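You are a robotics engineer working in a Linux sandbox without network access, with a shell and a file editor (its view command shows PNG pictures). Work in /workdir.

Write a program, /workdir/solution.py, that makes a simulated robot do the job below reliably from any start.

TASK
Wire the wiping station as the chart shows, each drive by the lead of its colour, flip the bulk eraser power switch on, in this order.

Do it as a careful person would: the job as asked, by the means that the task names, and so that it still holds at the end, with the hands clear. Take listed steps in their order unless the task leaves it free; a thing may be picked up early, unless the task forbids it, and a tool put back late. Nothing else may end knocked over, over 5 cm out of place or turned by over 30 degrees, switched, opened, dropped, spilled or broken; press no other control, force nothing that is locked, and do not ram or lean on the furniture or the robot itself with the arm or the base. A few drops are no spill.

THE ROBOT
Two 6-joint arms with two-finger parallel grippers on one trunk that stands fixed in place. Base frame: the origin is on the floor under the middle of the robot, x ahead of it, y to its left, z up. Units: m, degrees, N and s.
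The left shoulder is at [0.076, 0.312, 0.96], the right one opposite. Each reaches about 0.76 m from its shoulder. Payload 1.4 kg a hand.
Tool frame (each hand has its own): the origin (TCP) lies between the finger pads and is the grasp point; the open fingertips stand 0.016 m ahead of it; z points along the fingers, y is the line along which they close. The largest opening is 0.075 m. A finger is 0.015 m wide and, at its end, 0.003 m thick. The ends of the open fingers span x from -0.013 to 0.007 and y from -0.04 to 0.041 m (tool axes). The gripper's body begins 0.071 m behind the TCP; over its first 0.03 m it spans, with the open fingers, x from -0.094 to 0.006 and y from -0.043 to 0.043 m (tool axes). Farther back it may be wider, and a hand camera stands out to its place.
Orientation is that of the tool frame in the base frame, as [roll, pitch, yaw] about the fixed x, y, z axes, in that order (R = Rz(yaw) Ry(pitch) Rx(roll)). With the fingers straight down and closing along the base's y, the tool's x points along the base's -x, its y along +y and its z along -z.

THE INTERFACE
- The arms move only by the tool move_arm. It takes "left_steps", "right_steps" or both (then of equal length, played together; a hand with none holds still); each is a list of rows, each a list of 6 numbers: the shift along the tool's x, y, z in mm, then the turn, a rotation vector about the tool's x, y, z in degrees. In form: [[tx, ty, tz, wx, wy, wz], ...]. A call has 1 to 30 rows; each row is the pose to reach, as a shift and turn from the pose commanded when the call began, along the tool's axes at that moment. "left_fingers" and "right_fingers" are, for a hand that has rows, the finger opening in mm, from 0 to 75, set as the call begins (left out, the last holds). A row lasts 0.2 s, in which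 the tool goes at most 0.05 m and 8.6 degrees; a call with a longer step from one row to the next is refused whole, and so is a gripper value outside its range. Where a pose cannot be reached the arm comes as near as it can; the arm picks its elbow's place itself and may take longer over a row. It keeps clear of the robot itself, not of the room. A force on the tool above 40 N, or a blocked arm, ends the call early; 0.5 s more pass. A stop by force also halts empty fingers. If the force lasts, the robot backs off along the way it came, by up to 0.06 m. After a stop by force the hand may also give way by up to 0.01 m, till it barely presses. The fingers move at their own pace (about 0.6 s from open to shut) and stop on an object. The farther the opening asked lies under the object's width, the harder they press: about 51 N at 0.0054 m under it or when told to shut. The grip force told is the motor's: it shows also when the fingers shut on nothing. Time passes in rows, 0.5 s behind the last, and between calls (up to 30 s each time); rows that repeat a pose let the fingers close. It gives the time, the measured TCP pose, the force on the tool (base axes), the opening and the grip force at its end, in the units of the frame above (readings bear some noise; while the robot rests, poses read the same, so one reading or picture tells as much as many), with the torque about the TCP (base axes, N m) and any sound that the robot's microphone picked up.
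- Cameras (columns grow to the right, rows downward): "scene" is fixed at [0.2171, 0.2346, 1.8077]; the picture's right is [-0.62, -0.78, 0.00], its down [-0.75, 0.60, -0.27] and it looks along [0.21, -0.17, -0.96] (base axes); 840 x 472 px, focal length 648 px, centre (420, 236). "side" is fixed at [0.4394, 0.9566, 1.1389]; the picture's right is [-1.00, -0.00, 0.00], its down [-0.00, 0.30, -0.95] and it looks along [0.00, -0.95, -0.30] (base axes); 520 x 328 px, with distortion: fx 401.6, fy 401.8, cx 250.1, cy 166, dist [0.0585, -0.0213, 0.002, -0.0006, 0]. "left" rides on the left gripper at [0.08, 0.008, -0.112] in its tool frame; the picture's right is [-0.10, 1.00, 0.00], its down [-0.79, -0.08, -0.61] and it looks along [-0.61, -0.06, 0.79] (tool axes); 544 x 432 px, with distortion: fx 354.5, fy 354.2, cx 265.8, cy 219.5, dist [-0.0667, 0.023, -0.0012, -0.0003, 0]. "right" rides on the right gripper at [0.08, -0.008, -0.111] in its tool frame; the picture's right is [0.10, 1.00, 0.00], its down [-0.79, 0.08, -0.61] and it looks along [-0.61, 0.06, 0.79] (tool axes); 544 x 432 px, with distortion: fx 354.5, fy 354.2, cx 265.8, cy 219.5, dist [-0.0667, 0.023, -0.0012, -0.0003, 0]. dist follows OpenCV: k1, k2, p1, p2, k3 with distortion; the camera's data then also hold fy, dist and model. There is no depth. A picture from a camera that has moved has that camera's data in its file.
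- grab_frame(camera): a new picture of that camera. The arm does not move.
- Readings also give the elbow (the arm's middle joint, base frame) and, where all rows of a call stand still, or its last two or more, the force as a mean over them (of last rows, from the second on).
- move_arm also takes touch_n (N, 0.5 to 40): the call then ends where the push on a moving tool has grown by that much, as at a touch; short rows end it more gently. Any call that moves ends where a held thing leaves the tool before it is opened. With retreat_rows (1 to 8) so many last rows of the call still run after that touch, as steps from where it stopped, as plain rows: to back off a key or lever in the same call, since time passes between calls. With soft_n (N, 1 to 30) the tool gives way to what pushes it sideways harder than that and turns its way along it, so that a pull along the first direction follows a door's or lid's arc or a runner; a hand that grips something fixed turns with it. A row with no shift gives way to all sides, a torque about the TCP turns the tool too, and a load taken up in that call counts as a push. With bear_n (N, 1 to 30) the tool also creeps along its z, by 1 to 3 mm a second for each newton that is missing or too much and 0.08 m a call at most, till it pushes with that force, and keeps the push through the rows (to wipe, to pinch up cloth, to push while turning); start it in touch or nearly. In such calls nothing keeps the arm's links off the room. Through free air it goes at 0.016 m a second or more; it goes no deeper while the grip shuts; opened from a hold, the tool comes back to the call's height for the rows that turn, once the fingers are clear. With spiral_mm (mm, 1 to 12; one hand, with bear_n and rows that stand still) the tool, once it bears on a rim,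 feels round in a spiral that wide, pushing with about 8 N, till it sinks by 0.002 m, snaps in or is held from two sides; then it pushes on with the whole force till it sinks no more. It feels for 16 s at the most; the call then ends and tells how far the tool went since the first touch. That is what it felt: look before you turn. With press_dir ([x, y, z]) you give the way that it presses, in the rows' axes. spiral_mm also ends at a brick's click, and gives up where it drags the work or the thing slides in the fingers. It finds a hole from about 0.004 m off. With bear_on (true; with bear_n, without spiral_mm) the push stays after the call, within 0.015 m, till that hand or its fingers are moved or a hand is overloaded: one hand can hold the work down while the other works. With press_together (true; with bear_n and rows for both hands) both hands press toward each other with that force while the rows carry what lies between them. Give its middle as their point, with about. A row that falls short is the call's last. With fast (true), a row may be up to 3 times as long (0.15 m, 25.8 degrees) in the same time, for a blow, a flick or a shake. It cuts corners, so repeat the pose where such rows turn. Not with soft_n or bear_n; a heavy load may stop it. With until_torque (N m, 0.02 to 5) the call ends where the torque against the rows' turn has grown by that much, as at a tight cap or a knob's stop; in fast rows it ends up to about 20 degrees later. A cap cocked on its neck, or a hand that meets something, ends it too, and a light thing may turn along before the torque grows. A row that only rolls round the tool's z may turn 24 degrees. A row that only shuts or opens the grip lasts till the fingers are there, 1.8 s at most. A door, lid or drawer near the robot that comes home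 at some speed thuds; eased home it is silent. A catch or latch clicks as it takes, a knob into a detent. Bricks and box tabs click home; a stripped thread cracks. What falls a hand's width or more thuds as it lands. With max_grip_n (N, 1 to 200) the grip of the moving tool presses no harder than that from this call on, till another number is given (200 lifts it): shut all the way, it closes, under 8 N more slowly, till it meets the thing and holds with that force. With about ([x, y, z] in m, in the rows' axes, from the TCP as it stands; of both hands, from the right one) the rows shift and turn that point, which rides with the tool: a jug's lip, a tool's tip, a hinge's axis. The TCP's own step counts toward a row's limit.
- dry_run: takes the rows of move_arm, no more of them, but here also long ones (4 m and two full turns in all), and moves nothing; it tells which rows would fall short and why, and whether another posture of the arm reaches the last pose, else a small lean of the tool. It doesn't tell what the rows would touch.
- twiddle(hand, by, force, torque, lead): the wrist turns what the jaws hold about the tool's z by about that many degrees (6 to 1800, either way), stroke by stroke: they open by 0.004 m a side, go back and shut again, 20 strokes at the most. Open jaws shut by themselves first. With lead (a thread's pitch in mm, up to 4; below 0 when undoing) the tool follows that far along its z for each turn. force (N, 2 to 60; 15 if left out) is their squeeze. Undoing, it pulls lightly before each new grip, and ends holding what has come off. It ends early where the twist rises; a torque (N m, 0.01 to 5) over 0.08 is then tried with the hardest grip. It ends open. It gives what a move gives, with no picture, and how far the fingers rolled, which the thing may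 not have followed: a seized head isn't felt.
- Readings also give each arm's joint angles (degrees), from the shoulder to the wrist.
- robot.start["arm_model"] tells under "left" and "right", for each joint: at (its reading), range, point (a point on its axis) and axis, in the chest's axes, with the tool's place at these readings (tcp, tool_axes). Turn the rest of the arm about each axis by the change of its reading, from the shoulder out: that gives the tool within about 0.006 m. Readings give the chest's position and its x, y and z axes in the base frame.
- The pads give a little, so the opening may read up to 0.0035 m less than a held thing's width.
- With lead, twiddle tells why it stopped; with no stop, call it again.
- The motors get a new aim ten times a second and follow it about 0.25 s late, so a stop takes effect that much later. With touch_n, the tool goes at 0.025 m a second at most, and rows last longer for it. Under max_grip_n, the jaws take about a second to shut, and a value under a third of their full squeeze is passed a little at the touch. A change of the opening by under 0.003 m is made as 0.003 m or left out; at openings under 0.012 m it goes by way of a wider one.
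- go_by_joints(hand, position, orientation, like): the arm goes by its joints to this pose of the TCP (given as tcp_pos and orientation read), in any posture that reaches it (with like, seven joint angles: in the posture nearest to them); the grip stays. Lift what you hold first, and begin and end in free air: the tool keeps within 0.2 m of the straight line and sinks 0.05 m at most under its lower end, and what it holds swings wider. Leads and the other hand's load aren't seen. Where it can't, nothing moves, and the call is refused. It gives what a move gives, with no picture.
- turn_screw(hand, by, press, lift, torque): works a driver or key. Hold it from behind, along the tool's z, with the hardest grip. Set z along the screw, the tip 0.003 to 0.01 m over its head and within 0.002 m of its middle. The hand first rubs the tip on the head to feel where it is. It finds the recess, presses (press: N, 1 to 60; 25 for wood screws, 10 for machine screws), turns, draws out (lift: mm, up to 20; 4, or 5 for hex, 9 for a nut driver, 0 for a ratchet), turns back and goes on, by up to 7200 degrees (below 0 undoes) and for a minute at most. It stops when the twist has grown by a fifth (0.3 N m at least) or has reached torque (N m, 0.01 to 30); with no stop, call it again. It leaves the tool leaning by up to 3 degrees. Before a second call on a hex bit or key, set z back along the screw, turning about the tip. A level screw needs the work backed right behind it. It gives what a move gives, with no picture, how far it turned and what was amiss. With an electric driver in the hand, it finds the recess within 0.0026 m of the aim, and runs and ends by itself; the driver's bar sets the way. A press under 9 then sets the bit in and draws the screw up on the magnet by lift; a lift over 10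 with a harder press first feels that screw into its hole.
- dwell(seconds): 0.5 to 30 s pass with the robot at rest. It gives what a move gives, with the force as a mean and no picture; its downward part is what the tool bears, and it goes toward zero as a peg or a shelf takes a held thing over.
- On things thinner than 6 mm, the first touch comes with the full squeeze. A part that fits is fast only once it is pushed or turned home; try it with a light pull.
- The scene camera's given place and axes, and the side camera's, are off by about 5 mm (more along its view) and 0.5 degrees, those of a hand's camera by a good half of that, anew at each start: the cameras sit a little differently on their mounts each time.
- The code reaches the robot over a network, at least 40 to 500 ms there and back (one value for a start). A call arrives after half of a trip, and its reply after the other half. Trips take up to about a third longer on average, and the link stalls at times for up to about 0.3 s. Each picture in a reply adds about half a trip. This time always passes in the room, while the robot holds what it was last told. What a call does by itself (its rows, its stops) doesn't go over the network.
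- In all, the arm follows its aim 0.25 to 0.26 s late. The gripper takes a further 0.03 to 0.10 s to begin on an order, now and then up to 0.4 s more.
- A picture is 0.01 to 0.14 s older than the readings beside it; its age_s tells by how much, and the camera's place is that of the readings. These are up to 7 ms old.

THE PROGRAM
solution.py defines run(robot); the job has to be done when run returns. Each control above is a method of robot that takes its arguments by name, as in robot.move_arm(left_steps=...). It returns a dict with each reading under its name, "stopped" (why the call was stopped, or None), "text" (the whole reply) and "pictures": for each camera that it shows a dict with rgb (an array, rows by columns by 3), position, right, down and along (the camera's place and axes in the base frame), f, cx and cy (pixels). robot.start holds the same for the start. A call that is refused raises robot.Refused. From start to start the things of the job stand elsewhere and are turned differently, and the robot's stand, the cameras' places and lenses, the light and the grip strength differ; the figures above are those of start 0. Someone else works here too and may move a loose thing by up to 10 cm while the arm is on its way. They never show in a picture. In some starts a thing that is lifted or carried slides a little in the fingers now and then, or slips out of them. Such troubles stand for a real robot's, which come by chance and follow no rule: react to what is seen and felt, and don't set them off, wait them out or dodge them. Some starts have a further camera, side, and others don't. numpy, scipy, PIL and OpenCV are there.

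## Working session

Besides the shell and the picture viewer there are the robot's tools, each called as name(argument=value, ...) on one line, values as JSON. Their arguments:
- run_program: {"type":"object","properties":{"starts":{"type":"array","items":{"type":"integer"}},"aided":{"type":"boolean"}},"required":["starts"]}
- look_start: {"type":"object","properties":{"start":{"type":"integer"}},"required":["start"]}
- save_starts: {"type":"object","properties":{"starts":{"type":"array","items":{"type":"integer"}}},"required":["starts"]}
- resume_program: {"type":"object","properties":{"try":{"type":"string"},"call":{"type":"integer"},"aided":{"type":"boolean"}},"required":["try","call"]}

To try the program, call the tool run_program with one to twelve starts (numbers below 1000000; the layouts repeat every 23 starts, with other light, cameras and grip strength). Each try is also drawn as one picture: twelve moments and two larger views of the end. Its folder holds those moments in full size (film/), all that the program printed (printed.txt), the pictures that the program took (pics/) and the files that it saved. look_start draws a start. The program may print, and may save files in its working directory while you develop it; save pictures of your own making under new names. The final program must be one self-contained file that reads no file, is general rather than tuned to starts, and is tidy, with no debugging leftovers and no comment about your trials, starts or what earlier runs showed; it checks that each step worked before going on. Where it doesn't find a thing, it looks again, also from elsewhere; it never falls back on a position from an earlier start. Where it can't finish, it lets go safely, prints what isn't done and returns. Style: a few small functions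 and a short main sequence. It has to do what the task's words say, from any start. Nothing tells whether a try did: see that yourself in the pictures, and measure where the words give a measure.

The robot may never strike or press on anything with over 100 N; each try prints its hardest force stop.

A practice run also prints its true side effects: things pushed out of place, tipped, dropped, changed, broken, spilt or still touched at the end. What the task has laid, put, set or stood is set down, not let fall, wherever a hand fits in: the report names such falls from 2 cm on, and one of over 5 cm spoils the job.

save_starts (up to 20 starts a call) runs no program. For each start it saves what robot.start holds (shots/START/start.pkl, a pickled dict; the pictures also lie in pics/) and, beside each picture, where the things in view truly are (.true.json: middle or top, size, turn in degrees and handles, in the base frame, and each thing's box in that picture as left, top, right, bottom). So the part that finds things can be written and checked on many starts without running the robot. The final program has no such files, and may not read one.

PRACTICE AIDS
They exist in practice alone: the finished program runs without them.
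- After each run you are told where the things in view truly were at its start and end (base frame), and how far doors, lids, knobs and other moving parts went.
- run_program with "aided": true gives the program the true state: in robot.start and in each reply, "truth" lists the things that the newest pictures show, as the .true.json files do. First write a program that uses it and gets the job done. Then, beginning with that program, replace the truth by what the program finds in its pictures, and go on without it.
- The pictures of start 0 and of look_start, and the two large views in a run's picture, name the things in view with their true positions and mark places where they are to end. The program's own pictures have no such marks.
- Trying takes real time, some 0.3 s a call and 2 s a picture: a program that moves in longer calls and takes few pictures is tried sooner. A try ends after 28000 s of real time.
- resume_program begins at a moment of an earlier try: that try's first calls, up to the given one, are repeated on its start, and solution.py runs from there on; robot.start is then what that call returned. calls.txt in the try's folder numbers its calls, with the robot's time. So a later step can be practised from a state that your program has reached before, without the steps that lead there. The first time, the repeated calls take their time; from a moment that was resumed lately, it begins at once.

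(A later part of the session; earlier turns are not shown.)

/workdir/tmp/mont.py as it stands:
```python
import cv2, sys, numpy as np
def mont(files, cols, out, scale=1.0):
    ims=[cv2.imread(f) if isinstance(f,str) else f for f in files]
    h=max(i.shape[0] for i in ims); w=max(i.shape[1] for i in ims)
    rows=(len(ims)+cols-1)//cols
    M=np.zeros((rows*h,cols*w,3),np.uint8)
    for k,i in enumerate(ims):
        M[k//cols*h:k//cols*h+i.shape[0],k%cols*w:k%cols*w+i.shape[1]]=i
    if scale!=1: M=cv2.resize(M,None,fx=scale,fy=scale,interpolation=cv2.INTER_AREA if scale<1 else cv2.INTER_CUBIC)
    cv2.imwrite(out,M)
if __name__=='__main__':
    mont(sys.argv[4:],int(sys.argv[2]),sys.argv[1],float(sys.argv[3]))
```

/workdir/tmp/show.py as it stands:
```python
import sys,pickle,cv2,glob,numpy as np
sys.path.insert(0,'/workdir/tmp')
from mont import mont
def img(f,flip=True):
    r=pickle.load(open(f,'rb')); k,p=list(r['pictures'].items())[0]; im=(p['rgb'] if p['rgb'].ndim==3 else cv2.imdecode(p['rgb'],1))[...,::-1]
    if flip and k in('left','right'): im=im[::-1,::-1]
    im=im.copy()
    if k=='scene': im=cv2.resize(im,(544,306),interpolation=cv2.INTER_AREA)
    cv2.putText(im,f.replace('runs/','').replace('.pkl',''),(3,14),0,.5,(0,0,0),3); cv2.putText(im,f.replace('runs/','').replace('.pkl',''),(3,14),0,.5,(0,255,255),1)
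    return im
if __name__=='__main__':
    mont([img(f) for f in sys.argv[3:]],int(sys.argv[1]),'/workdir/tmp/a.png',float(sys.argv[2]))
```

run_program(starts=[1,2,3,4,5,6,7,10,11,12,14,15], aided=true)

```text
start 1: the program ran to its end; ended at 1000 s after 521 calls; force stops 0; side effects: wiping green lead b is still touched; wiping green lead is still touched; picture: runs/025_start1/film.png
truly, at the start (base frame, m): red drive lead middle [0.468, 0.415, 0.744]; red drive plug middle [0.456, 0.31, 0.745], turned -172.0 degrees; red drive plug middle [0.506, 0.317, 0.745], turned -173.0 degrees; yellow drive lead middle [0.385, 0.336, 0.743]; yellow drive plug middle [0.36, 0.233, 0.745], turned 180.0 degrees; yellow drive plug middle [0.41, 0.233, 0.745], turned 180.0 degrees; green drive lead middle [0.501, 0.346, 0.743]; green drive plug middle [0.475, 0.244, 0.745], turned 179.0 degrees; green drive plug middle [0.525, 0.244, 0.745], turned 179.0 degrees; blue drive lead middle [0.606, -0.21, 0.744]; blue drive plug middle [0.615, -0.104, 0.745], turned -17.0 degrees; blue drive plug middle [0.662, -0.122, 0.745], turned -19.0 degrees; white drive lead middle [0.415, -0.297, 0.743]; white drive plug middle [0.377, -0.199, 0.745], turned 7.0 degrees; white drive plug middle [0.427, -0.192, 0.745], turned 7.0 degrees; orange drive lead middle [0.551, -0.244, 0.743]
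truly, at the end (base frame, m): red drive lead middle [0.531, 0.108, 0.886]; red drive plug middle [0.559, 0.179, 0.857], turned 93.0 degrees; red drive plug middle [0.443, 0.083, 0.781], turned 103.0 degrees; yellow drive lead middle [0.516, 0.1, 0.851]; yellow drive plug middle [0.562, 0.135, 0.857], turned 92.0 degrees; yellow drive plug middle [0.426, 0.157, 0.781], turned 102.0 degrees; green drive lead middle [0.391, 0.044, 1.04]; green drive plug middle [0.356, 0.082, 0.977], turned 133.0 degrees; green drive plug middle [0.398, 0.036, 0.909], turned 134.0 degrees; blue drive lead middle [0.55, 0.27, 0.767]; blue drive plug middle [0.506, 0.276, 0.75], turned 163.0 degrees; blue drive plug middle [0.491, 0.299, 0.748], turned -178.0 degrees; white drive lead middle [0.562, -0.051, 0.841]; white drive plug middle [0.467, -0.029, 0.781], turned 101.0 degrees; white drive plug middle [0.569, 0.003, 0.857], turned 91.0 degrees; orange drive lead middle [0.515, -0.047, 0.845]

start 2: the program ran to its end; ended at 1004 s after 463 calls; force stops 1, the hardest at 40 N; side effects: wiping orange lead b is still touched; picture: runs/025_start2/film.png
truly, at the start (base frame, m): red drive lead middle [0.711, 0.342, 0.743]; red drive plug middle [0.643, 0.261, 0.745], turned 154.0 degrees; red drive plug middle [0.688, 0.239, 0.745], turned 154.0 degrees; yellow drive lead middle [0.331, 0.212, 0.742]; yellow drive plug middle [0.351, 0.109, 0.745], turned -155.0 degrees; yellow drive plug middle [0.396, 0.129, 0.745], turned -155.0 degrees; green drive lead middle [0.464, 0.334, 0.743]; green drive plug middle [0.488, 0.231, 0.745], turned -153.0 degrees; green drive plug middle [0.533, 0.254, 0.745], turned -153.0 degrees; blue drive lead middle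 [0.483, -0.321, 0.744]; blue drive plug middle [0.457, -0.218, 0.745], turned 1.0 degrees; blue drive plug middle [0.507, -0.218, 0.745], turned 0.0 degrees; white drive lead middle [0.367, -0.188, 0.743]; white drive plug middle [0.337, -0.087, 0.745], turned 2.0 degrees; white drive plug middle [0.387, -0.085, 0.745], turned 2.0 degrees; orange drive lead middle [0.462, -0.248, 0.743]
truly, at the end (base frame, m): red drive lead middle [0.566, 0.09, 0.883]; red drive plug middle [0.594, 0.164, 0.857], turned 83.0 degrees; red drive plug middle [0.476, 0.076, 0.781], turned 88.0 degrees; yellow drive lead middle [0.564, 0.184, 0.843]; yellow drive plug middle [0.477, 0.153, 0.781], turned -91.0 degrees; yellow drive plug middle [0.59, 0.121, 0.857], turned -97.0 degrees; green drive lead middle [0.571, 0.006, 0.876]; green drive plug middle [0.585, 0.077, 0.857], turned 84.0 degrees; green drive plug middle [0.476, 0.0, 0.781], turned 88.0 degrees; blue drive lead middle [0.526, 0.023, 0.852]; blue drive plug middle [0.581, 0.034, 0.859], turned -97.0 degrees; blue drive plug middle [0.477, 0.114, 0.781], turned -90.0 degrees; white drive lead middle [0.563, -0.072, 0.848]; white drive plug middle [0.576, -0.011, 0.857], turned -97.0 degrees; white drive plug middle [0.476, -0.038, 0.781], turned -91.0 degrees; orange drive lead middle [0.558, 0.016, 0.891]

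start 3: the program ran to its end; ended at 1001 s after 544 calls; force stops 0; side effects: wiping green lead is still touched; picture: runs/025_start3/film.png
truly, at the start (base frame, m): red drive lead middle [0.568, 0.417, 0.743]; red drive plug middle [0.542, 0.315, 0.745], turned 180.0 degrees; red drive plug middle [0.592, 0.314, 0.745], turned 180.0 degrees; yellow drive lead middle [0.393, 0.347, 0.744]; yellow drive plug middle [0.346, 0.25, 0.745], turned 165.0 degrees; yellow drive plug middle [0.397, 0.244, 0.745], turned 165.0 degrees; green drive lead middle [0.447, 0.4, 0.743]; green drive plug middle [0.451, 0.301, 0.746], turned -159.0 degrees; green drive plug middle [0.499, 0.303, 0.745], turned -163.0 degrees; blue drive lead middle [0.659, -0.221, 0.743]; blue drive plug middle [0.586, -0.144, 0.745], turned 30.0 degrees; blue drive plug middle [0.629, -0.119, 0.745], turned 30.0 degrees; white drive lead middle [0.385, -0.27, 0.743]; white drive plug middle [0.351, -0.17, 0.745], turned 5.0 degrees; white drive plug middle [0.401, -0.166, 0.745], turned 5.0 degrees; orange drive lead middle [0.492, -0.229, 0.743]
truly, at the end (base frame, m): red drive lead middle [0.585, 0.094, 0.885]; red drive plug middle [0.635, 0.162, 0.858], turned 70.0 degrees; red drive plug middle [0.481, 0.087, 0.781], turned 85.0 degrees; yellow drive lead middle [0.538, 0.054, 0.857]; yellow drive plug middle [0.621, 0.123, 0.859], turned 70.0 degrees; yellow drive plug middle [0.422, 0.055, 0.761], turned 81.0 degrees; green drive lead middle [0.393, 0.037, 1.023]; green drive plug middle [0.393, 0.037, 0.851], turned -42.0 degrees; green drive plug middle [0.343, 0.08, 1.059], turned -41.0 degrees; blue drive lead middle [0.527, 0.028, 0.852]; blue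 drive plug middle [0.484, 0.125, 0.781], turned 85.0 degrees; blue drive plug middle [0.591, 0.04, 0.857], turned 68.0 degrees; white drive lead middle [0.558, -0.064, 0.844]; white drive plug middle [0.472, -0.027, 0.781], turned 85.0 degrees; white drive plug middle [0.576, -0.002, 0.857], turned 69.0 degrees; orange drive lead middle [0.568, 0.026, 0.871]

start 4: the program ran to its end; ended at 789 s after 432 calls; force stops 0; side effects: none; picture: runs/025_start4/film.png
truly, at the start (base frame, m): red drive lead middle [0.599, 0.374, 0.743]; red drive plug middle [0.564, 0.275, 0.745], turned 174.0 degrees; red drive plug middle [0.614, 0.27, 0.745], turned 174.0 degrees; yellow drive lead middle [0.393, 0.376, 0.743]; yellow drive plug middle [0.361, 0.275, 0.745], turned 176.0 degrees; yellow drive plug middle [0.411, 0.272, 0.745], turned 176.0 degrees; green drive lead middle [0.481, 0.391, 0.743]; green drive plug middle [0.458, 0.288, 0.745], turned -180.0 degrees; green drive plug middle [0.508, 0.289, 0.745], turned -180.0 degrees; blue drive lead middle [0.607, -0.291, 0.743]; blue drive plug middle [0.578, -0.19, 0.745], turned 3.0 degrees; blue drive plug middle [0.628, -0.188, 0.745], turned 3.0 degrees; white drive lead middle [0.35, -0.23, 0.743]; white drive plug middle [0.343, -0.125, 0.745], turned -10.0 degrees; white drive plug middle [0.393, -0.134, 0.745], turned -10.0 degrees; orange drive lead middle [0.514, -0.268, 0.743]
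truly, at the end (base frame, m): red drive lead middle [0.552, 0.082, 0.88]; red drive plug middle [0.575, 0.156, 0.857], turned 96.0 degrees; red drive plug middle [0.458, 0.064, 0.781], turned 89.0 degrees; yellow drive lead middle [0.553, 0.087, 0.853]; yellow drive plug middle [0.58, 0.113, 0.857], turned 96.0 degrees; yellow drive plug middle [0.46, 0.14, 0.781], turned 87.0 degrees; green drive lead middle [0.519, 0.083, 0.848]; green drive plug middle [0.457, -0.01, 0.782], turned 90.0 degrees; green drive plug middle [0.584, 0.068, 0.857], turned 98.0 degrees; blue drive lead middle [0.55, 0.092, 0.884]; blue drive plug middle [0.589, 0.025, 0.857], turned 97.0 degrees; blue drive plug middle [0.459, 0.103, 0.781], turned 88.0 degrees; white drive lead middle [0.549, -0.076, 0.839]; white drive plug middle [0.594, -0.019, 0.857], turned -86.0 degrees; white drive plug middle [0.456, -0.048, 0.783], turned -92.0 degrees; orange drive lead middle [0.555, 0.014, 0.881]

start 5: the program ran to its end; ended at 1004 s after 499 calls; force stops 0; side effects: wiping blue lead is still touched; picture: runs/025_start5/film.png
truly, at the start (base frame, m): red drive lead middle [0.634, 0.377, 0.743]; red drive plug middle [0.621, 0.272, 0.745], turned -173.0 degrees; red drive plug middle [0.671, 0.278, 0.745], turned -173.0 degrees; yellow drive lead middle [0.418, 0.391, 0.743]; yellow drive plug middle [0.368, 0.298, 0.745], turned 165.0 degrees; yellow drive plug middle [0.416, 0.286, 0.745], turned 165.0 degrees; green drive lead middle [0.501, 0.372, 0.743]; green drive plug middle [0.475, 0.269, 0.745], turned 179.0 degrees; green drive plug middle [0.525, 0.269, 0.745], turned 179.0 degrees; blue drive lead middle [0.6, -0.276, 0.743]; blue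 drive plug middle [0.572, -0.174, 0.745], turned 2.0 degrees; blue drive plug middle [0.622, -0.173, 0.745], turned 2.0 degrees; white drive lead middle [0.403, -0.28, 0.743]; white drive plug middle [0.392, -0.175, 0.745], turned -8.0 degrees; white drive plug middle [0.442, -0.181, 0.745], turned -8.0 degrees; orange drive lead middle [0.521, -0.275, 0.743]
truly, at the end (base frame, m): red drive lead middle [0.552, 0.099, 0.882]; red drive plug middle [0.561, 0.166, 0.857], turned 96.0 degrees; red drive plug middle [0.467, 0.086, 0.781], turned 92.0 degrees; yellow drive lead middle [0.418, 0.391, 0.743]; yellow drive plug middle [0.368, 0.298, 0.745], turned 165.0 degrees; yellow drive plug middle [0.416, 0.286, 0.745], turned 167.0 degrees; green drive lead middle [0.5, 0.372, 0.743]; green drive plug middle [0.475, 0.27, 0.745], turned 180.0 degrees; green drive plug middle [0.523, 0.268, 0.745], turned 180.0 degrees; blue drive lead middle [0.367, 0.023, 1.033]; blue drive plug middle [0.379, 0.02, 0.914], turned 140.0 degrees; blue drive plug middle [0.356, 0.081, 1.015], turned 64.0 degrees; white drive lead middle [0.564, -0.063, 0.843]; white drive plug middle [0.471, -0.028, 0.781], turned 91.0 degrees; white drive plug middle [0.583, -0.008, 0.857], turned 95.0 degrees; orange drive lead middle [0.565, 0.027, 0.883]

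start 6: the program ran to its end; ended at 942 s after 469 calls; force stops 0; side effects: none; picture: runs/025_start6/film.png
truly, at the start (base frame, m): red drive lead middle [0.655, 0.339, 0.743]; red drive plug middle [0.641, 0.235, 0.745], turned -174.0 degrees; red drive plug middle [0.691, 0.24, 0.745], turned -174.0 degrees; yellow drive lead middle [0.398, 0.319, 0.743]; yellow drive plug middle [0.369, 0.217, 0.745], turned 178.0 degrees; yellow drive plug middle [0.419, 0.215, 0.745], turned 178.0 degrees; green drive lead middle [0.491, 0.382, 0.743]; green drive plug middle [0.501, 0.277, 0.745], turned -161.0 degrees; green drive plug middle [0.548, 0.294, 0.745], turned -161.0 degrees; blue drive lead middle [0.637, -0.227, 0.743]; blue drive plug middle [0.639, -0.122, 0.745], turned -15.0 degrees; blue drive plug middle [0.687, -0.134, 0.745], turned -15.0 degrees; white drive lead middle [0.398, -0.263, 0.743]; white drive plug middle [0.392, -0.158, 0.745], turned -11.0 degrees; white drive plug middle [0.441, -0.167, 0.745], turned -11.0 degrees; orange drive lead middle [0.486, -0.271, 0.743]
truly, at the end (base frame, m): red drive lead middle [0.55, 0.093, 0.881]; red drive plug middle [0.565, 0.163, 0.857], turned 97.0 degrees; red drive plug middle [0.462, 0.077, 0.781], turned 90.0 degrees; yellow drive lead middle [0.544, 0.094, 0.859]; yellow drive plug middle [0.571, 0.119, 0.857], turned 96.0 degrees; yellow drive plug middle [0.459, 0.153, 0.781], turned 90.0 degrees; green drive lead middle [0.565, 0.009, 0.869]; green drive plug middle [0.576, 0.076, 0.857], turned 96.0 degrees; green drive plug middle [0.465, 0.001, 0.782], turned 91.0 degrees; blue drive lead middle [0.521, 0.024, 0.858]; blue drive plug middle [0.46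, 0.115, 0.781], turned 93.0 degrees; blue drive plug middle [0.581, 0.033, 0.857], turned 96.0 degrees; white drive lead middle [0.545, -0.079, 0.866]; white drive plug middle [0.466, -0.037, 0.781], turned 90.0 degrees; white drive plug middle [0.587, -0.011, 0.857], turned 96.0 degrees; orange drive lead middle [0.556, 0.024, 0.883]

start 7: the program ran to its end; ended at 913 s after 445 calls; force stops 0; side effects: none; picture: runs/025_start7/film.png
truly, at the start (base frame, m): red drive lead middle [0.629, 0.344, 0.743]; red drive plug middle [0.574, 0.253, 0.745], turned 163.0 degrees; red drive plug middle [0.622, 0.238, 0.745], turned 163.0 degrees; yellow drive lead middle [0.354, 0.38, 0.743]; yellow drive plug middle [0.365, 0.275, 0.745], turned -160.0 degrees; yellow drive plug middle [0.412, 0.292, 0.745], turned -160.0 degrees; green drive lead middle [0.473, 0.394, 0.743]; green drive plug middle [0.453, 0.29, 0.745], turned -177.0 degrees; green drive plug middle [0.503, 0.292, 0.745], turned -177.0 degrees; blue drive lead middle [0.56, -0.248, 0.743]; blue drive plug middle [0.579, -0.144, 0.745], turned -24.0 degrees; blue drive plug middle [0.624, -0.165, 0.745], turned -25.0 degrees; white drive lead middle [0.386, -0.269, 0.743]; white drive plug middle [0.358, -0.168, 0.745], turned 1.0 degrees; white drive plug middle [0.408, -0.166, 0.745], turned 1.0 degrees; orange drive lead middle [0.517, -0.284, 0.744]
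truly, at the end (base frame, m): red drive lead middle [0.528, 0.083, 0.889]; red drive plug middle [0.554, 0.151, 0.857], turned 89.0 degrees; red drive plug middle [0.445, 0.068, 0.781], turned 96.0 degrees; yellow drive lead middle [0.517, 0.083, 0.868]; yellow drive plug middle [0.439, 0.143, 0.781], turned -86.0 degrees; yellow drive plug middle [0.554, 0.107, 0.857], turned -91.0 degrees; green drive lead middle [0.536, 0.001, 0.884]; green drive plug middle [0.554, 0.063, 0.857], turned 90.0 degrees; green drive plug middle [0.451, -0.008, 0.781], turned 95.0 degrees; blue drive lead middle [0.513, 0.014, 0.835]; blue drive plug middle [0.442, 0.105, 0.781], turned 93.0 degrees; blue drive plug middle [0.554, 0.019, 0.857], turned 88.0 degrees; white drive lead middle [0.544, -0.078, 0.841]; white drive plug middle [0.455, -0.046, 0.781], turned 93.0 degrees; white drive plug middle [0.554, -0.025, 0.857], turned 88.0 degrees; orange drive lead middle [0.516, -0.062, 0.83]

start 10: the program ran to its end; ended at 1001 s after 493 calls; force stops 0; side effects: wiping red lead b is still touched; wiping red lead is still touched; picture: runs/025_start10/film.png
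truly, at the start (base frame, m): red drive lead middle [0.604, 0.366, 0.743]; red drive plug middle [0.582, 0.263, 0.745], turned -179.0 degrees; red drive plug middle [0.631, 0.264, 0.745], turned -179.0 degrees; yellow drive lead middle [0.349, 0.296, 0.743]; yellow drive plug middle [0.34, 0.191, 0.745], turned -172.0 degrees; yellow drive plug middle [0.389, 0.199, 0.745], turned -172.0 degrees; green drive lead middle [0.403, 0.382, 0.743]; green drive plug middle [0.4, 0.277, 0.745], turned -168.0 degrees; green drive plug middle [0.449, 0.287, 0.745], turned -168.0 degrees; blue drive lead middle [0.613, -0.275, 0.743]; blue drive plug middle [0.619, -0.17, 0.745], turned -17.0 degrees; blue drive plug middle [0.667, -0.185, 0.745], turned -17.0 degrees; white drive lead middle [0.352, -0.228, 0.743]; white drive plug middle [0.366, -0.124, 0.745], turned -22.0 degrees; white drive plug middle [0.412, -0.142, 0.745], turned -22.0 degrees; orange drive lead middle [0.539, -0.232, 0.743]
truly, at the end (base frame, m): red drive lead middle [0.418, 0.012, 1.066]; red drive plug middle [0.401, 0.004, 0.899], turned 29.0 degrees; red drive plug middle [0.408, -0.02, 1.158], turned 162.0 degrees; yellow drive lead middle [0.521, 0.126, 0.889]; yellow drive plug middle [0.464, 0.182, 0.781], turned -90.0 degrees; yellow drive plug middle [0.579, 0.137, 0.857], turned -93.0 degrees; green drive lead middle [0.552, 0.031, 0.887]; green drive plug middle [0.468, 0.03, 0.781], turned -90.0 degrees; green drive plug middle [0.579, 0.093, 0.857], turned -91.0 degrees; blue drive lead middle [0.613, -0.275, 0.743]; blue drive plug middle [0.619, -0.17, 0.745], turned -17.0 degrees; blue drive plug middle [0.667, -0.185, 0.745], turned -17.0 degrees; white drive lead middle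 [0.352, -0.228, 0.743]; white drive plug middle [0.366, -0.124, 0.745], turned -22.0 degrees; white drive plug middle [0.412, -0.142, 0.745], turned -22.0 degrees; orange drive lead middle [0.539, -0.232, 0.743]

start 11: the program ran to its end; ended at 859 s after 426 calls; force stops 0; side effects: none; picture: runs/025_start11/film.png
truly, at the start (base frame, m): red drive lead middle [0.686, 0.324, 0.743]; red drive plug middle [0.607, 0.254, 0.745], turned 145.0 degrees; red drive plug middle [0.648, 0.226, 0.745], turned 145.0 degrees; yellow drive lead middle [0.422, 0.319, 0.743]; yellow drive plug middle [0.352, 0.24, 0.745], turned 152.0 degrees; yellow drive plug middle [0.396, 0.217, 0.745], turned 152.0 degrees; green drive lead middle [0.532, 0.337, 0.743]; green drive plug middle [0.508, 0.234, 0.745], turned -180.0 degrees; green drive plug middle [0.558, 0.234, 0.745], turned -180.0 degrees; blue drive lead middle [0.599, -0.313, 0.743]; blue drive plug middle [0.583, -0.215, 0.746], turned -7.0 degrees; blue drive plug middle [0.621, -0.208, 0.745], turned 0.0 degrees; white drive lead middle [0.371, -0.287, 0.743]; white drive plug middle [0.377, -0.182, 0.745], turned -17.0 degrees; white drive plug middle [0.425, -0.197, 0.745], turned -17.0 degrees; orange drive lead middle [0.543, -0.294, 0.744]
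truly, at the end (base frame, m): red drive lead middle [0.525, 0.078, 0.884]; red drive plug middle [0.551, 0.142, 0.857], turned 93.0 degrees; red drive plug middle [0.438, 0.071, 0.781], turned 103.0 degrees; yellow drive lead middle [0.511, 0.079, 0.861]; yellow drive plug middle [0.555, 0.098, 0.857], turned 92.0 degrees; yellow drive plug middle [0.423, 0.145, 0.781], turned 101.0 degrees; green drive lead middle [0.537, -0.001, 0.885]; green drive plug middle [0.557, 0.055, 0.857], turned 93.0 degrees; green drive plug middle [0.454, -0.003, 0.781], turned 102.0 degrees; blue drive lead middle [0.504, 0.015, 0.837]; blue drive plug middle [0.431, 0.108, 0.781], turned 100.0 degrees; blue drive plug middle [0.56, 0.011, 0.857], turned 92.0 degrees; white drive lead middle [0.554, -0.078, 0.82]; white drive plug middle [0.461, -0.041, 0.781], turned 100.0 degrees; white drive plug middle [0.563, -0.034, 0.857], turned 92.0 degrees; orange drive lead middle [0.518, -0.062, 0.828]

start 12: the program ran to its end; ended at 1002 s after 488 calls; force stops 0; side effects: wiping blue lead a is still touched; wiping blue lead b is still touched; wiping red lead is still touched; wiping yellow lead is still touched; wiping orange lead is still touched; picture: runs/025_start12/film.png
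truly, at the start (base frame, m): red drive lead middle [0.615, 0.366, 0.743]; red drive plug middle [0.59, 0.263, 0.745], turned 180.0 degrees; red drive plug middle [0.64, 0.263, 0.745], turned 180.0 degrees; yellow drive lead middle [0.378, 0.337, 0.743]; yellow drive plug middle [0.382, 0.232, 0.745], turned -164.0 degrees; yellow drive plug middle [0.43, 0.246, 0.745], turned -164.0 degrees; green drive lead middle [0.467, 0.341, 0.743]; green drive plug middle [0.481, 0.236, 0.745], turned -159.0 degrees; green drive plug middle [0.527, 0.254, 0.745], turned -159.0 degrees; blue drive lead middle [0.605, -0.224, 0.743]; blue drive plug middle [0.573, -0.123, 0.745], turned 4.0 degrees; blue drive plug middle [0.623, -0.119, 0.745], turned 4.0 degrees; white drive lead middle [0.367, -0.234, 0.743]; white drive plug middle [0.37, -0.128, 0.745], turned -15.0 degrees; white drive plug middle [0.418, -0.142, 0.745], turned -15.0 degrees; orange drive lead middle [0.496, -0.258, 0.743]
truly, at the end (base frame, m): red drive lead middle [0.558, 0.102, 0.885]; red drive plug middle [0.568, 0.172, 0.857], turned 94.0 degrees; red drive plug middle [0.476, 0.079, 0.781], turned 87.0 degrees; yellow drive lead middle [0.555, 0.103, 0.865]; yellow drive plug middle [0.571, 0.129, 0.857], turned 95.0 degrees; yellow drive plug middle [0.477, 0.156, 0.781], turned 88.0 degrees; green drive lead middle [0.573, 0.018, 0.868]; green drive plug middle [0.575, 0.085, 0.857], turned 94.0 degrees; green drive plug middle [0.475, 0.003, 0.781], turned 87.0 degrees; blue drive lead middle [0.558, -0.003, 0.956]; blue drive plug middle [0.522, -0.097, 0.963], turned 133.0 degrees; blue drive plug middle [0.592, 0.042, 0.852], turned 95.0 degrees; white drive lead middle [0.567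, -0.062, 0.848]; white drive plug middle [0.582, -0.003, 0.857], turned -87.0 degrees; white drive plug middle [0.474, -0.035, 0.781], turned -92.0 degrees; orange drive lead middle [0.561, 0.03, 0.889]

start 14: the program ran to its end; ended at 872 s after 416 calls; force stops 1, the hardest at 40 N; side effects: none; picture: runs/025_start14/film.png
truly, at the start (base frame, m): red drive lead middle [0.649, 0.357, 0.743]; red drive plug middle [0.637, 0.253, 0.745], turned -173.0 degrees; red drive plug middle [0.686, 0.259, 0.745], turned -173.0 degrees; yellow drive lead middle [0.444, 0.364, 0.743]; yellow drive plug middle [0.378, 0.282, 0.745], turned 155.0 degrees; yellow drive plug middle [0.423, 0.26, 0.745], turned 155.0 degrees; green drive lead middle [0.538, 0.381, 0.743]; green drive plug middle [0.488, 0.288, 0.745], turned 165.0 degrees; green drive plug middle [0.536, 0.275, 0.745], turned 165.0 degrees; blue drive lead middle [0.594, -0.305, 0.743]; blue drive plug middle [0.565, -0.203, 0.745], turned 2.0 degrees; blue drive plug middle [0.615, -0.201, 0.745], turned 2.0 degrees; white drive lead middle [0.326, -0.275, 0.742]; white drive plug middle [0.355, -0.173, 0.745], turned -29.0 degrees; white drive plug middle [0.398, -0.198, 0.745], turned -29.0 degrees; orange drive lead middle [0.533, -0.228, 0.743]
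truly, at the end (base frame, m): red drive lead middle [0.541, 0.093, 0.883]; red drive plug middle [0.555, 0.171, 0.857], turned 98.0 degrees; red drive plug middle [0.457, 0.072, 0.781], turned 90.0 degrees; yellow drive lead middle [0.537, 0.1, 0.861]; yellow drive plug middle [0.561, 0.127, 0.857], turned 97.0 degrees; yellow drive plug middle [0.455, 0.148, 0.781], turned 90.0 degrees; green drive lead middle [0.555, 0.011, 0.873]; green drive plug middle [0.568, 0.084, 0.857], turned 98.0 degrees; green drive plug middle [0.458, -0.004, 0.781], turned 90.0 degrees; blue drive lead middle [0.519, 0.04, 0.892]; blue drive plug middle [0.456, 0.11, 0.781], turned 91.0 degrees; blue drive plug middle [0.573, 0.041, 0.857], turned 98.0 degrees; white drive lead middle [0.558, -0.064, 0.846]; white drive plug middle [0.58, -0.003, 0.857], turned -83.0 degrees; white drive plug middle [0.46, -0.042, 0.781], turned -89.0 degrees; orange drive lead middle [0.539, 0.013, 0.889]

start 15: the program ran to its end; ended at 1003 s after 511 calls; force stops 0; side effects: wiping eraser tipped; wiping dock tipped; wiping eraser on the floor; wiping dock on the floor; wiping white lead b on the floor; wiping orange lead a on the floor; picture: runs/025_start15/film.png
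truly, at the start (base frame, m): red drive lead middle [0.651, 0.306, 0.743]; red drive plug middle [0.688, 0.207, 0.745], turned -146.0 degrees; red drive plug middle [0.729, 0.235, 0.745], turned -146.0 degrees; yellow drive lead middle [0.35, 0.355, 0.743]; yellow drive plug middle [0.35, 0.249, 0.745], turned -167.0 degrees; yellow drive plug middle [0.398, 0.261, 0.745], turned -167.0 degrees; green drive lead middle [0.432, 0.321, 0.743]; green drive plug middle [0.458, 0.219, 0.745], turned -152.0 degrees; green drive plug middle [0.502, 0.242, 0.745], turned -152.0 degrees; blue drive lead middle [0.63, -0.263, 0.743]; blue drive plug middle [0.621, -0.158, 0.745], turned -9.0 degrees; blue drive plug middle [0.67, -0.166, 0.745], turned -9.0 degrees; white drive lead middle [0.37, -0.282, 0.743]; white drive plug middle [0.359, -0.177, 0.745], turned -8.0 degrees; white drive plug middle [0.408, -0.184, 0.745], turned -8.0 degrees; orange drive lead middle [0.496, -0.249, 0.743]
truly, at the end (base frame, m): red drive lead middle [0.651, 0.306, 0.743]; red drive plug middle [0.688, 0.207, 0.745], turned -146.0 degrees; red drive plug middle [0.729, 0.235, 0.745], turned -146.0 degrees; yellow drive lead middle [0.35, 0.355, 0.743]; yellow drive plug middle [0.35, 0.249, 0.745], turned -167.0 degrees; yellow drive plug middle [0.398, 0.261, 0.745], turned -167.0 degrees; green drive lead middle [0.432, 0.321, 0.743]; green drive plug middle [0.458, 0.219, 0.745], turned -152.0 degrees; green drive plug middle [0.502, 0.242, 0.745], turned -152.0 degrees; blue drive lead middle [0.538, -0.243, 0.763]; blue drive plug middle [0.471, -0.21, 0.752], turned -10.0 degrees; blue drive plug middle [0.505, -0.187, 0.75], turned 106.0 degrees; white drive lead middle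 [0.659, -0.25, 0.03]; white drive plug middle [0.63, -0.191, 0.049], turned -82.0 degrees; white drive plug middle [0.72, -0.188, 0.012], turned 71.0 degrees; orange drive lead middle [0.67, -0.297, 0.013]
```

```bash
cd /workdir; cat > tmp/sum.py <<'E'
import re,sys,glob
for d in sys.argv[1:]:
    out=[]; n=0; t=0; hang=0
    for l in open(d+'/log.txt'):
        m=re.match(r'  #(\d+) \w+ t=([\d.]+)',l)
        if m: n,t=int(m[1]),float(m[2]); continue
        w=l.split()
        if not w: continue
        if w[0]=='plan': out.append(f"\n  #{n} t{t:.0f} {w[2][:3]}/{w[1][0]}"+('*' if 'None' in l else ''))
        elif w[0]=='hang': hang+=1
        elif w[0]=='pinched': out.append(f"p{float(w[1])*1000:.1f}")
        elif w[0]=='present': out.append('P')
        elif w[0]=='CAUGHT': out.append(f"[{hang}]C{float(w[1])*1000:.1f}"); hang=0
        elif w[0]=='held': out.append('g')
        elif len(w)>2 and w[1] in('drive','hub'):
            k=w[2].split('_')[1][1]
            if k in 'ld': out[-1]+=k
        elif w[0]=='SEAT': out[-1]+='S'+'!'*('snap' in l)
        elif w[0] in('HIGHER','PULL','SLIPPED','LAY','HANG','UNPLUG','EVENT','REFUSED','SWITCH','CAPPED','Not','Traceback'):
            out.append((f"[{hang}]" if hang else '')+f"{w[0]}#{n}"+(':'+' '.join(w[1:])[:60] if w[0] in('EVENT','SLIPPED','REFUSED','Not') else ':'+' '.join(w[1:3]+w[-1:])[:24] if w[0]=='SWITCH' else '')); hang=0
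    print(d[5:],f"t{t:.0f}",' '.join(out))
E
python3 tmp/sum.py runs/025_start{1,2,3,4,5,6,7,10,11,12,14,15}
```

```text
025_start1 t1000 
  #28 t30 whi/r p1.6 [2]C16.0 [4]C16.0 gldS! gldlSSSS! 
  #96 t160 blu/r p2.0 [4]C16.0 P [6]C16.0 gldS! gllldSSSSS PULL#173 gldldlldld PULL#196 gldldldldld PULL#221 HANG#221 UNPLUG#222 PULL#230 EVENT#231:231 pull_out None pop PULL#231 [14]LAY#265 
  #272 t522 ora/r p2.0 [2]C16.0 [2]C16.0 gldS! gldS! 
  #332 t637 yel/l p1.6 [2]C16.4 [2]C16.4 gldS! gldSS! 
  #389 t743 blu/l p0.0 
  #403 t759 blu/l p1.2 [14]LAY#443 
  #450 t862 red/l p1.6 [2]C16.0 [2]C16.4 gldS! gldS! 
  #505 t966 gre/l p2.0 [2]CAPPED#521
025_start2 t1004 
  #28 t39 yel/l p2.0 [2]C16.2 [4]C16.2 glS! glS! 
  #84 t163 gre/l p2.0 [4]C16.2 [4]C16.2 gldS! gldS! 
  #147 t310 red/l p1.4 [2]C16.2 [4]C16.5 [4]C16.5 glSS! gldS! 
  #225 t487 whi/r p1.7 [2]C16.5 [2]C16.2 P [4]C16.2 glldS! glldSSS HIGHER#301S EVENT#305:305 seat stopped in row 8 (right hand): the force on the tooS! 
  #312 t683 blu/r p2.0 [2]C16.2 [2]C16.2 glldlS PULL#355 gldldSSSSS PULL#378 PULL#379 glldSS! 
  #402 t865 ora/r p2.0 [2]C16.2 [2]C16.5 [2]C16.5 gldS! glll CAPPED#463
025_start3 t1000 
  #28 t38 whi/r p2.1 [2]C16.3 [6]C16.2 gllldS! gldS! 
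  #95 t189 ora/r p2.1 [2]C15.9 [4]C16.1 gldS! gldS! 
  #154 t316 blu/r p1.2 [2]C16.1 [4]C15.9 gldS! gllldS! 
  #222 t462 red/l p1.9 [2]C16.1 [2]C16.2 gldS! glldSS! 
  #281 t589 yel/l p2.0 [2]C16.3 [2]C15.9 gldS! glS PULL#330 PULL#331 glS PULL#340 glS PULL#349 HANG#349 UNPLUG#350 PULL#358 EVENT#359:359 pull_out None pop PULL#359 [2]C16.1 glldS! REFUSED#386:go_by_joints gauge it found no way there; nothing moved g REFUSED#388:move_arm land row 14 steps farther than a row can; nothing ml REFUSED#390:move_arm land row 14 steps farther than a row can; nothing ml REFUSED#392:move_arm land row 15 steps farther than a row can; nothing ml REFUSED#394:move_arm land row 15 steps farther than a row can; nothing ml REFUSED#396:move_arm land row 15 steps farther than a row can; nothing ml REFUSED#398:move_arm pull_out row 1 steps farther than a row can; nothin PULL#400 REFUSED#400:move_arm pull_out row 1 steps farther than a row can; nothin PULL#401 g REFUSED#405:move_arm land row 14 steps farther than a row can; nothing ml REFUSED#407:move_arm land row 15 steps farther than a row can; nothing ml REFUSED#409:move_arm land row 15 steps farther than a row can; nothing ml REFUSED#411:move_arm land row 15 steps farther than a row can; nothing ml REFUSED#413:move_arm land row 15 steps farther than a row can; nothing ml PULL#417 g REFUSED#420:move_arm land row 14 steps farther than a row can; nothing ml REFUSED#422:move_arm land row 14 steps farther than a row can; nothing ml REFUSED#424:move_arm land row 14 steps farther than a row can; nothing ml REFUSED#426:move_arm land row 14 steps farther than a row can; nothing ml REFUSED#428:move_arm land row 14 steps farther than a row can; nothing ml PULL#432 HANG#432 UNPLUG#433 PULL#441 REFUSED#441:move_arm pull_out row 2 steps farther than a row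 can; nothin PULL#442 HANG#445 UNPLUG#446 PULL#454 REFUSED#454:move_arm pull_out row 2 steps farther than a row can; nothin PULL#455 HANG#458 UNPLUG#459 PULL#467 REFUSED#467:move_arm pull_out row 2 steps farther than a row can; nothin PULL#468 LAY#473 
  #480 t915 gre/l* p2.2 LAY#487 
  #494 t938 gre/l* p2.0 LAY#501 
  #508 t961 gre/l p2.0 [2]CAPPED#523
025_start4 t789 
  #28 t32 yel/l p2.1 [2]C16.1 [2]C16.1 glldS! glS! 
  #83 t138 gre/l p2.1 [2]C16.1 [2]C16.4 glllldS! gldS! 
  #144 t260 red/l p2.1 [2]C16.1 [2]C16.1 gllldS! gllldS! 
  #212 t388 whi/r p2.1 [2]C16.1 [4]C16.1 gldS! gllldSSSSS PULL#280 PULL#281 
  #288 t535 ora/r p2.1 [2]C16.1 [2]C16.1 gldSS! gldS! 
  #345 t647 blu/r p1.8 [2]C16.1 [2]C16.1 gldS! gldSSS! SWITCH#410:12 0.84 -0.0037037573037 SWITCH#420:18 0.90 -0.0035710256773 SWITCH#430:26 0.88 -0.0040292199523 Not#432:done: all leads are wired, but the switch is still off.
025_start5 t1004 
  #28 t33 whi/r p2.0 [2]C16.1 [2]C16.1 gllllldS! gldS! 
  #92 t161 ora/r p1.6 [2]C16.1 [2]C16.2 gllldS! glldS! 
  #153 t282 blu/r p1.8 [2]C16.2 [2]C16.1 gllS PULL#192 PULL#193 gllS PULL#204 PULL#205 gllSS PULL#218 HANG#218 [2]C16.1 glSS PULL#241 PULL#242 glS PULL#251 PULL#252 glSSS PULL#265 PULL#266 HANG#266 [14]LAY#300 
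  #307 t586 blu/r p2.4 P [8]C16.2 [14]LAY#371 
  #383 t773 red/l p0.0 
  #397 t794 red/l p0.0 
  #411 t814 red/l p1.4 [2]C16.3 [2]C16.4 glldS! gldS! 
  #468 t924 blu/l p1.4 [10]CAPPED#499
025_start6 t942 
  #28 t35 yel/l p1.9 [2]C16.3 [4]C16.0 gldSS! glldS! 
  #93 t169 gre/l p1.9 [2]C16.3 [6]C16.0 glldS! glldS! 
  #160 t313 red/l p0.0 
  #174 t334 red/l p0.6 [2]C0.0 [2]C16.3 [4]C16.3 gllldS! gldS! 
  #252 t498 ora/r p1.9 [2]C16.0 [6]C16.0 gldS! glllldS! 
  #321 t648 whi/r p2.2 [2]C16.0 [4]C16.0 gllldS! gldlSS! 
  #388 t790 blu/r p0.0 
  #402 t811 blu/r p1.9 [2]C16.0 [2]C16.0 gllldS! gldS! SWITCH#467:12 click 0.0045385281709
025_start7 t913 
  #28 t37 ora/r p2.1 [2]C16.1 [2]C16.1 glldS! gldSS! 
  #88 t163 blu/r p2.1 [4]C16.1 [2]C16.1 gldS! gllldSS! 
  #154 t310 whi/r p2.4 [2]C16.1 [6]C16.1 glldS! gldSS! 
  #227 t465 yel/l p2.1 [2]C16.1 [2]C16.1 gllldS! glldldldS PULL#292 glS PULL#301 glS! 
  #314 t643 gre/l p2.1 [2]C16.1 [2]C16.1 gllldS! gldS HIGHER#370S! 
  #378 t777 red/l p2.1 [2]C16.1 [2]C16.1 gldS! gllldS! SWITCH#443:12 click 0.0038305996886
025_start10 t1001 
  #28 t37 gre/l p2.1 [2]C16.4 [2]C16.4 gldS! gldS! 
  #83 t153 yel/l p2.1 [2]C16.2 [2]C16.2 gldSS! REFUSED#125:go_by_joints connect it found no way there; nothing moved glldSS EVENT#140:140 seat stopped in row 5 (right hand): the arm was blocked;S EVENT#143:143 seat stopped in row 5 (right hand): the arm was blocked;S! 
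  #150 t292 red/l EVENT#157:157 touch_table stopped in row 15 (left hand): the arm was b EVENT#159:159 touch_table stopped in row 15 (left hand): the arm was b p0.0 
  #169 t327 red/l p2.1 [2]C16.2 [2]C15.3 glldSSS EVENT#214:214 seat stopped in row 5 (left hand): the arm was blocked (S EVENT#217:217 seat stopped in row 6 (left hand): the arm was blocked (S PULL#220 glllldSSSSS PULL#245 gllSSSSS PULL#264 HANG#264 [4]C16.2 gldS! gllS PULL#303 glS PULL#312 glS PULL#321 HANG#321 UNPLUG#322 EVENT#330:330 pull_out None pop PULL#330 P [4]C14.9 [2]C15.3 gllldS! gllSSSSS PULL#393 gllS PULL#404 glSSS PULL#417 HANG#417 UNPLUG#418 EVENT#426:426 pull_out None pop PULL#426 [14]LAY#460 
  #467 t939 red/l p1.7 [4]C16.4 CAPPED#492
025_start11 t859 
  #28 t39 whi/r p2.0 [2]C16.0 [2]C16.3 gldS! gldS! 
  #83 t156 ora/r p2.0 [2]C16.0 [2]C16.3 gldS! gldS! 
  #138 t272 blu/r p2.0 [2]C16.3 [2]C16.3 gllldS! gldS! 
  #205 t408 yel/l p2.0 [2]C16.3 [2]C16.0 gldS! glllS PULL#258 glldlldld PULL#279 glldllldS! 
  #304 t608 gre/l p2.2 [2]C16.0 [2]C16.0 glldS! glS! 
  #359 t724 red/l p1.5 [2]C16.0 [4]C16.0 gldS! gldS! SWITCH#424:12 click 0.0051708264178
025_start12 t1002 
  #28 t36 yel/l p2.0 [2]C16.2 [4]C16.2 glldS! gldldS! 
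  #94 t179 gre/l p2.0 [4]C16.2 P [8]C16.2 glldS! gldS! 
  #170 t351 red/l p1.2 [2]C16.2 [4]C16.2 gldS! gldS! 
  #234 t485 whi/r p1.7 [2]C16.2 [2]C16.2 gldS! gldS! 
  #289 t602 ora/r p2.0 [2]C16.2 [2]C16.2 gllldS! glldS! 
  #350 t730 blu/r p1.2 [2]C16.2 [2]C15.9 glS PULL#387 PULL#388 glS PULL#397 PULL#398 glS PULL#407 PULL#408 HANG#408 [8]C16.2 glldSSSS EVENT#451:451 seat stopped in row 6 (left hand): the arm was blocked; S PULL#454 gllSSSSS PULL#473 glS HIGHER#484SS CAPPED#488
025_start14 t872 
  #28 t36 yel/l p2.1 [2]C16.1 [2]C16.1 gldS! gldS! 
  #83 t150 gre/l p2.1 [4]C16.1 [2]C16.1 glldS! gldS! 
  #144 t283 red/l p1.6 [4]C16.1 [2]C16.1 gldS! gldS! 
  #208 t415 whi/r p2.1 [4]C16.1 [2]C16.1 gldllldS! glS! 
  #273 t562 ora/r p1.8 [4]C16.1 P [4]C16.1 glld EVENT#322:322 seat stopped in row 6 (right hand): the force on the tooS! glldllSS! 
  #349 t738 blu/r p2.1 [2]C16.1 [2]C16.1 gllldS! gldS! SWITCH#414:12 click 0.0035438471796
025_start15 t1003 
  #28 t33 whi/r p1.9 [4]C16.1 P [6]C16.1 glldS! glldSSSSS PULL#106 PULL#107 
  #114 t208 ora/r p2.2 [4]C16.3 [4]C16.3 glllldS! gllldS! 
  #187 t360 blu/r p1.7 EVENT#196:196 hand_over None pop, thud, thud, thud, thud [2]C16.3 [2]C16.3 glllll PULL#230 glllll PULL#245 glllll PULL#260 HANG#260 [2]C16.1 glllll PULL#287 glllll PULL#302 glllll PULL#317 HANG#317 [2]C16.1 glllll PULL#344 glllll PULL#359 glllll PULL#374 HANG#374 [8]C16.3 glllll PULL#413 glllll PULL#428 glllll PULL#443 HANG#443 [2]C16.3 glllll PULL#470 glllll PULL#485 glllll PULL#500 LAY#502 
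  #509 t998 blu/r CAPPED#511
```

```bash
cd /workdir; python3 tmp/show.py 3 1.1 $(for n in 4 6 7 11 14; do ls runs/025_start$n/p*switch_onB.pkl | tail -1; done) $(ls runs/025_start4/p*rswitch_on.pkl | head -4)
```

```text
(no output)
```

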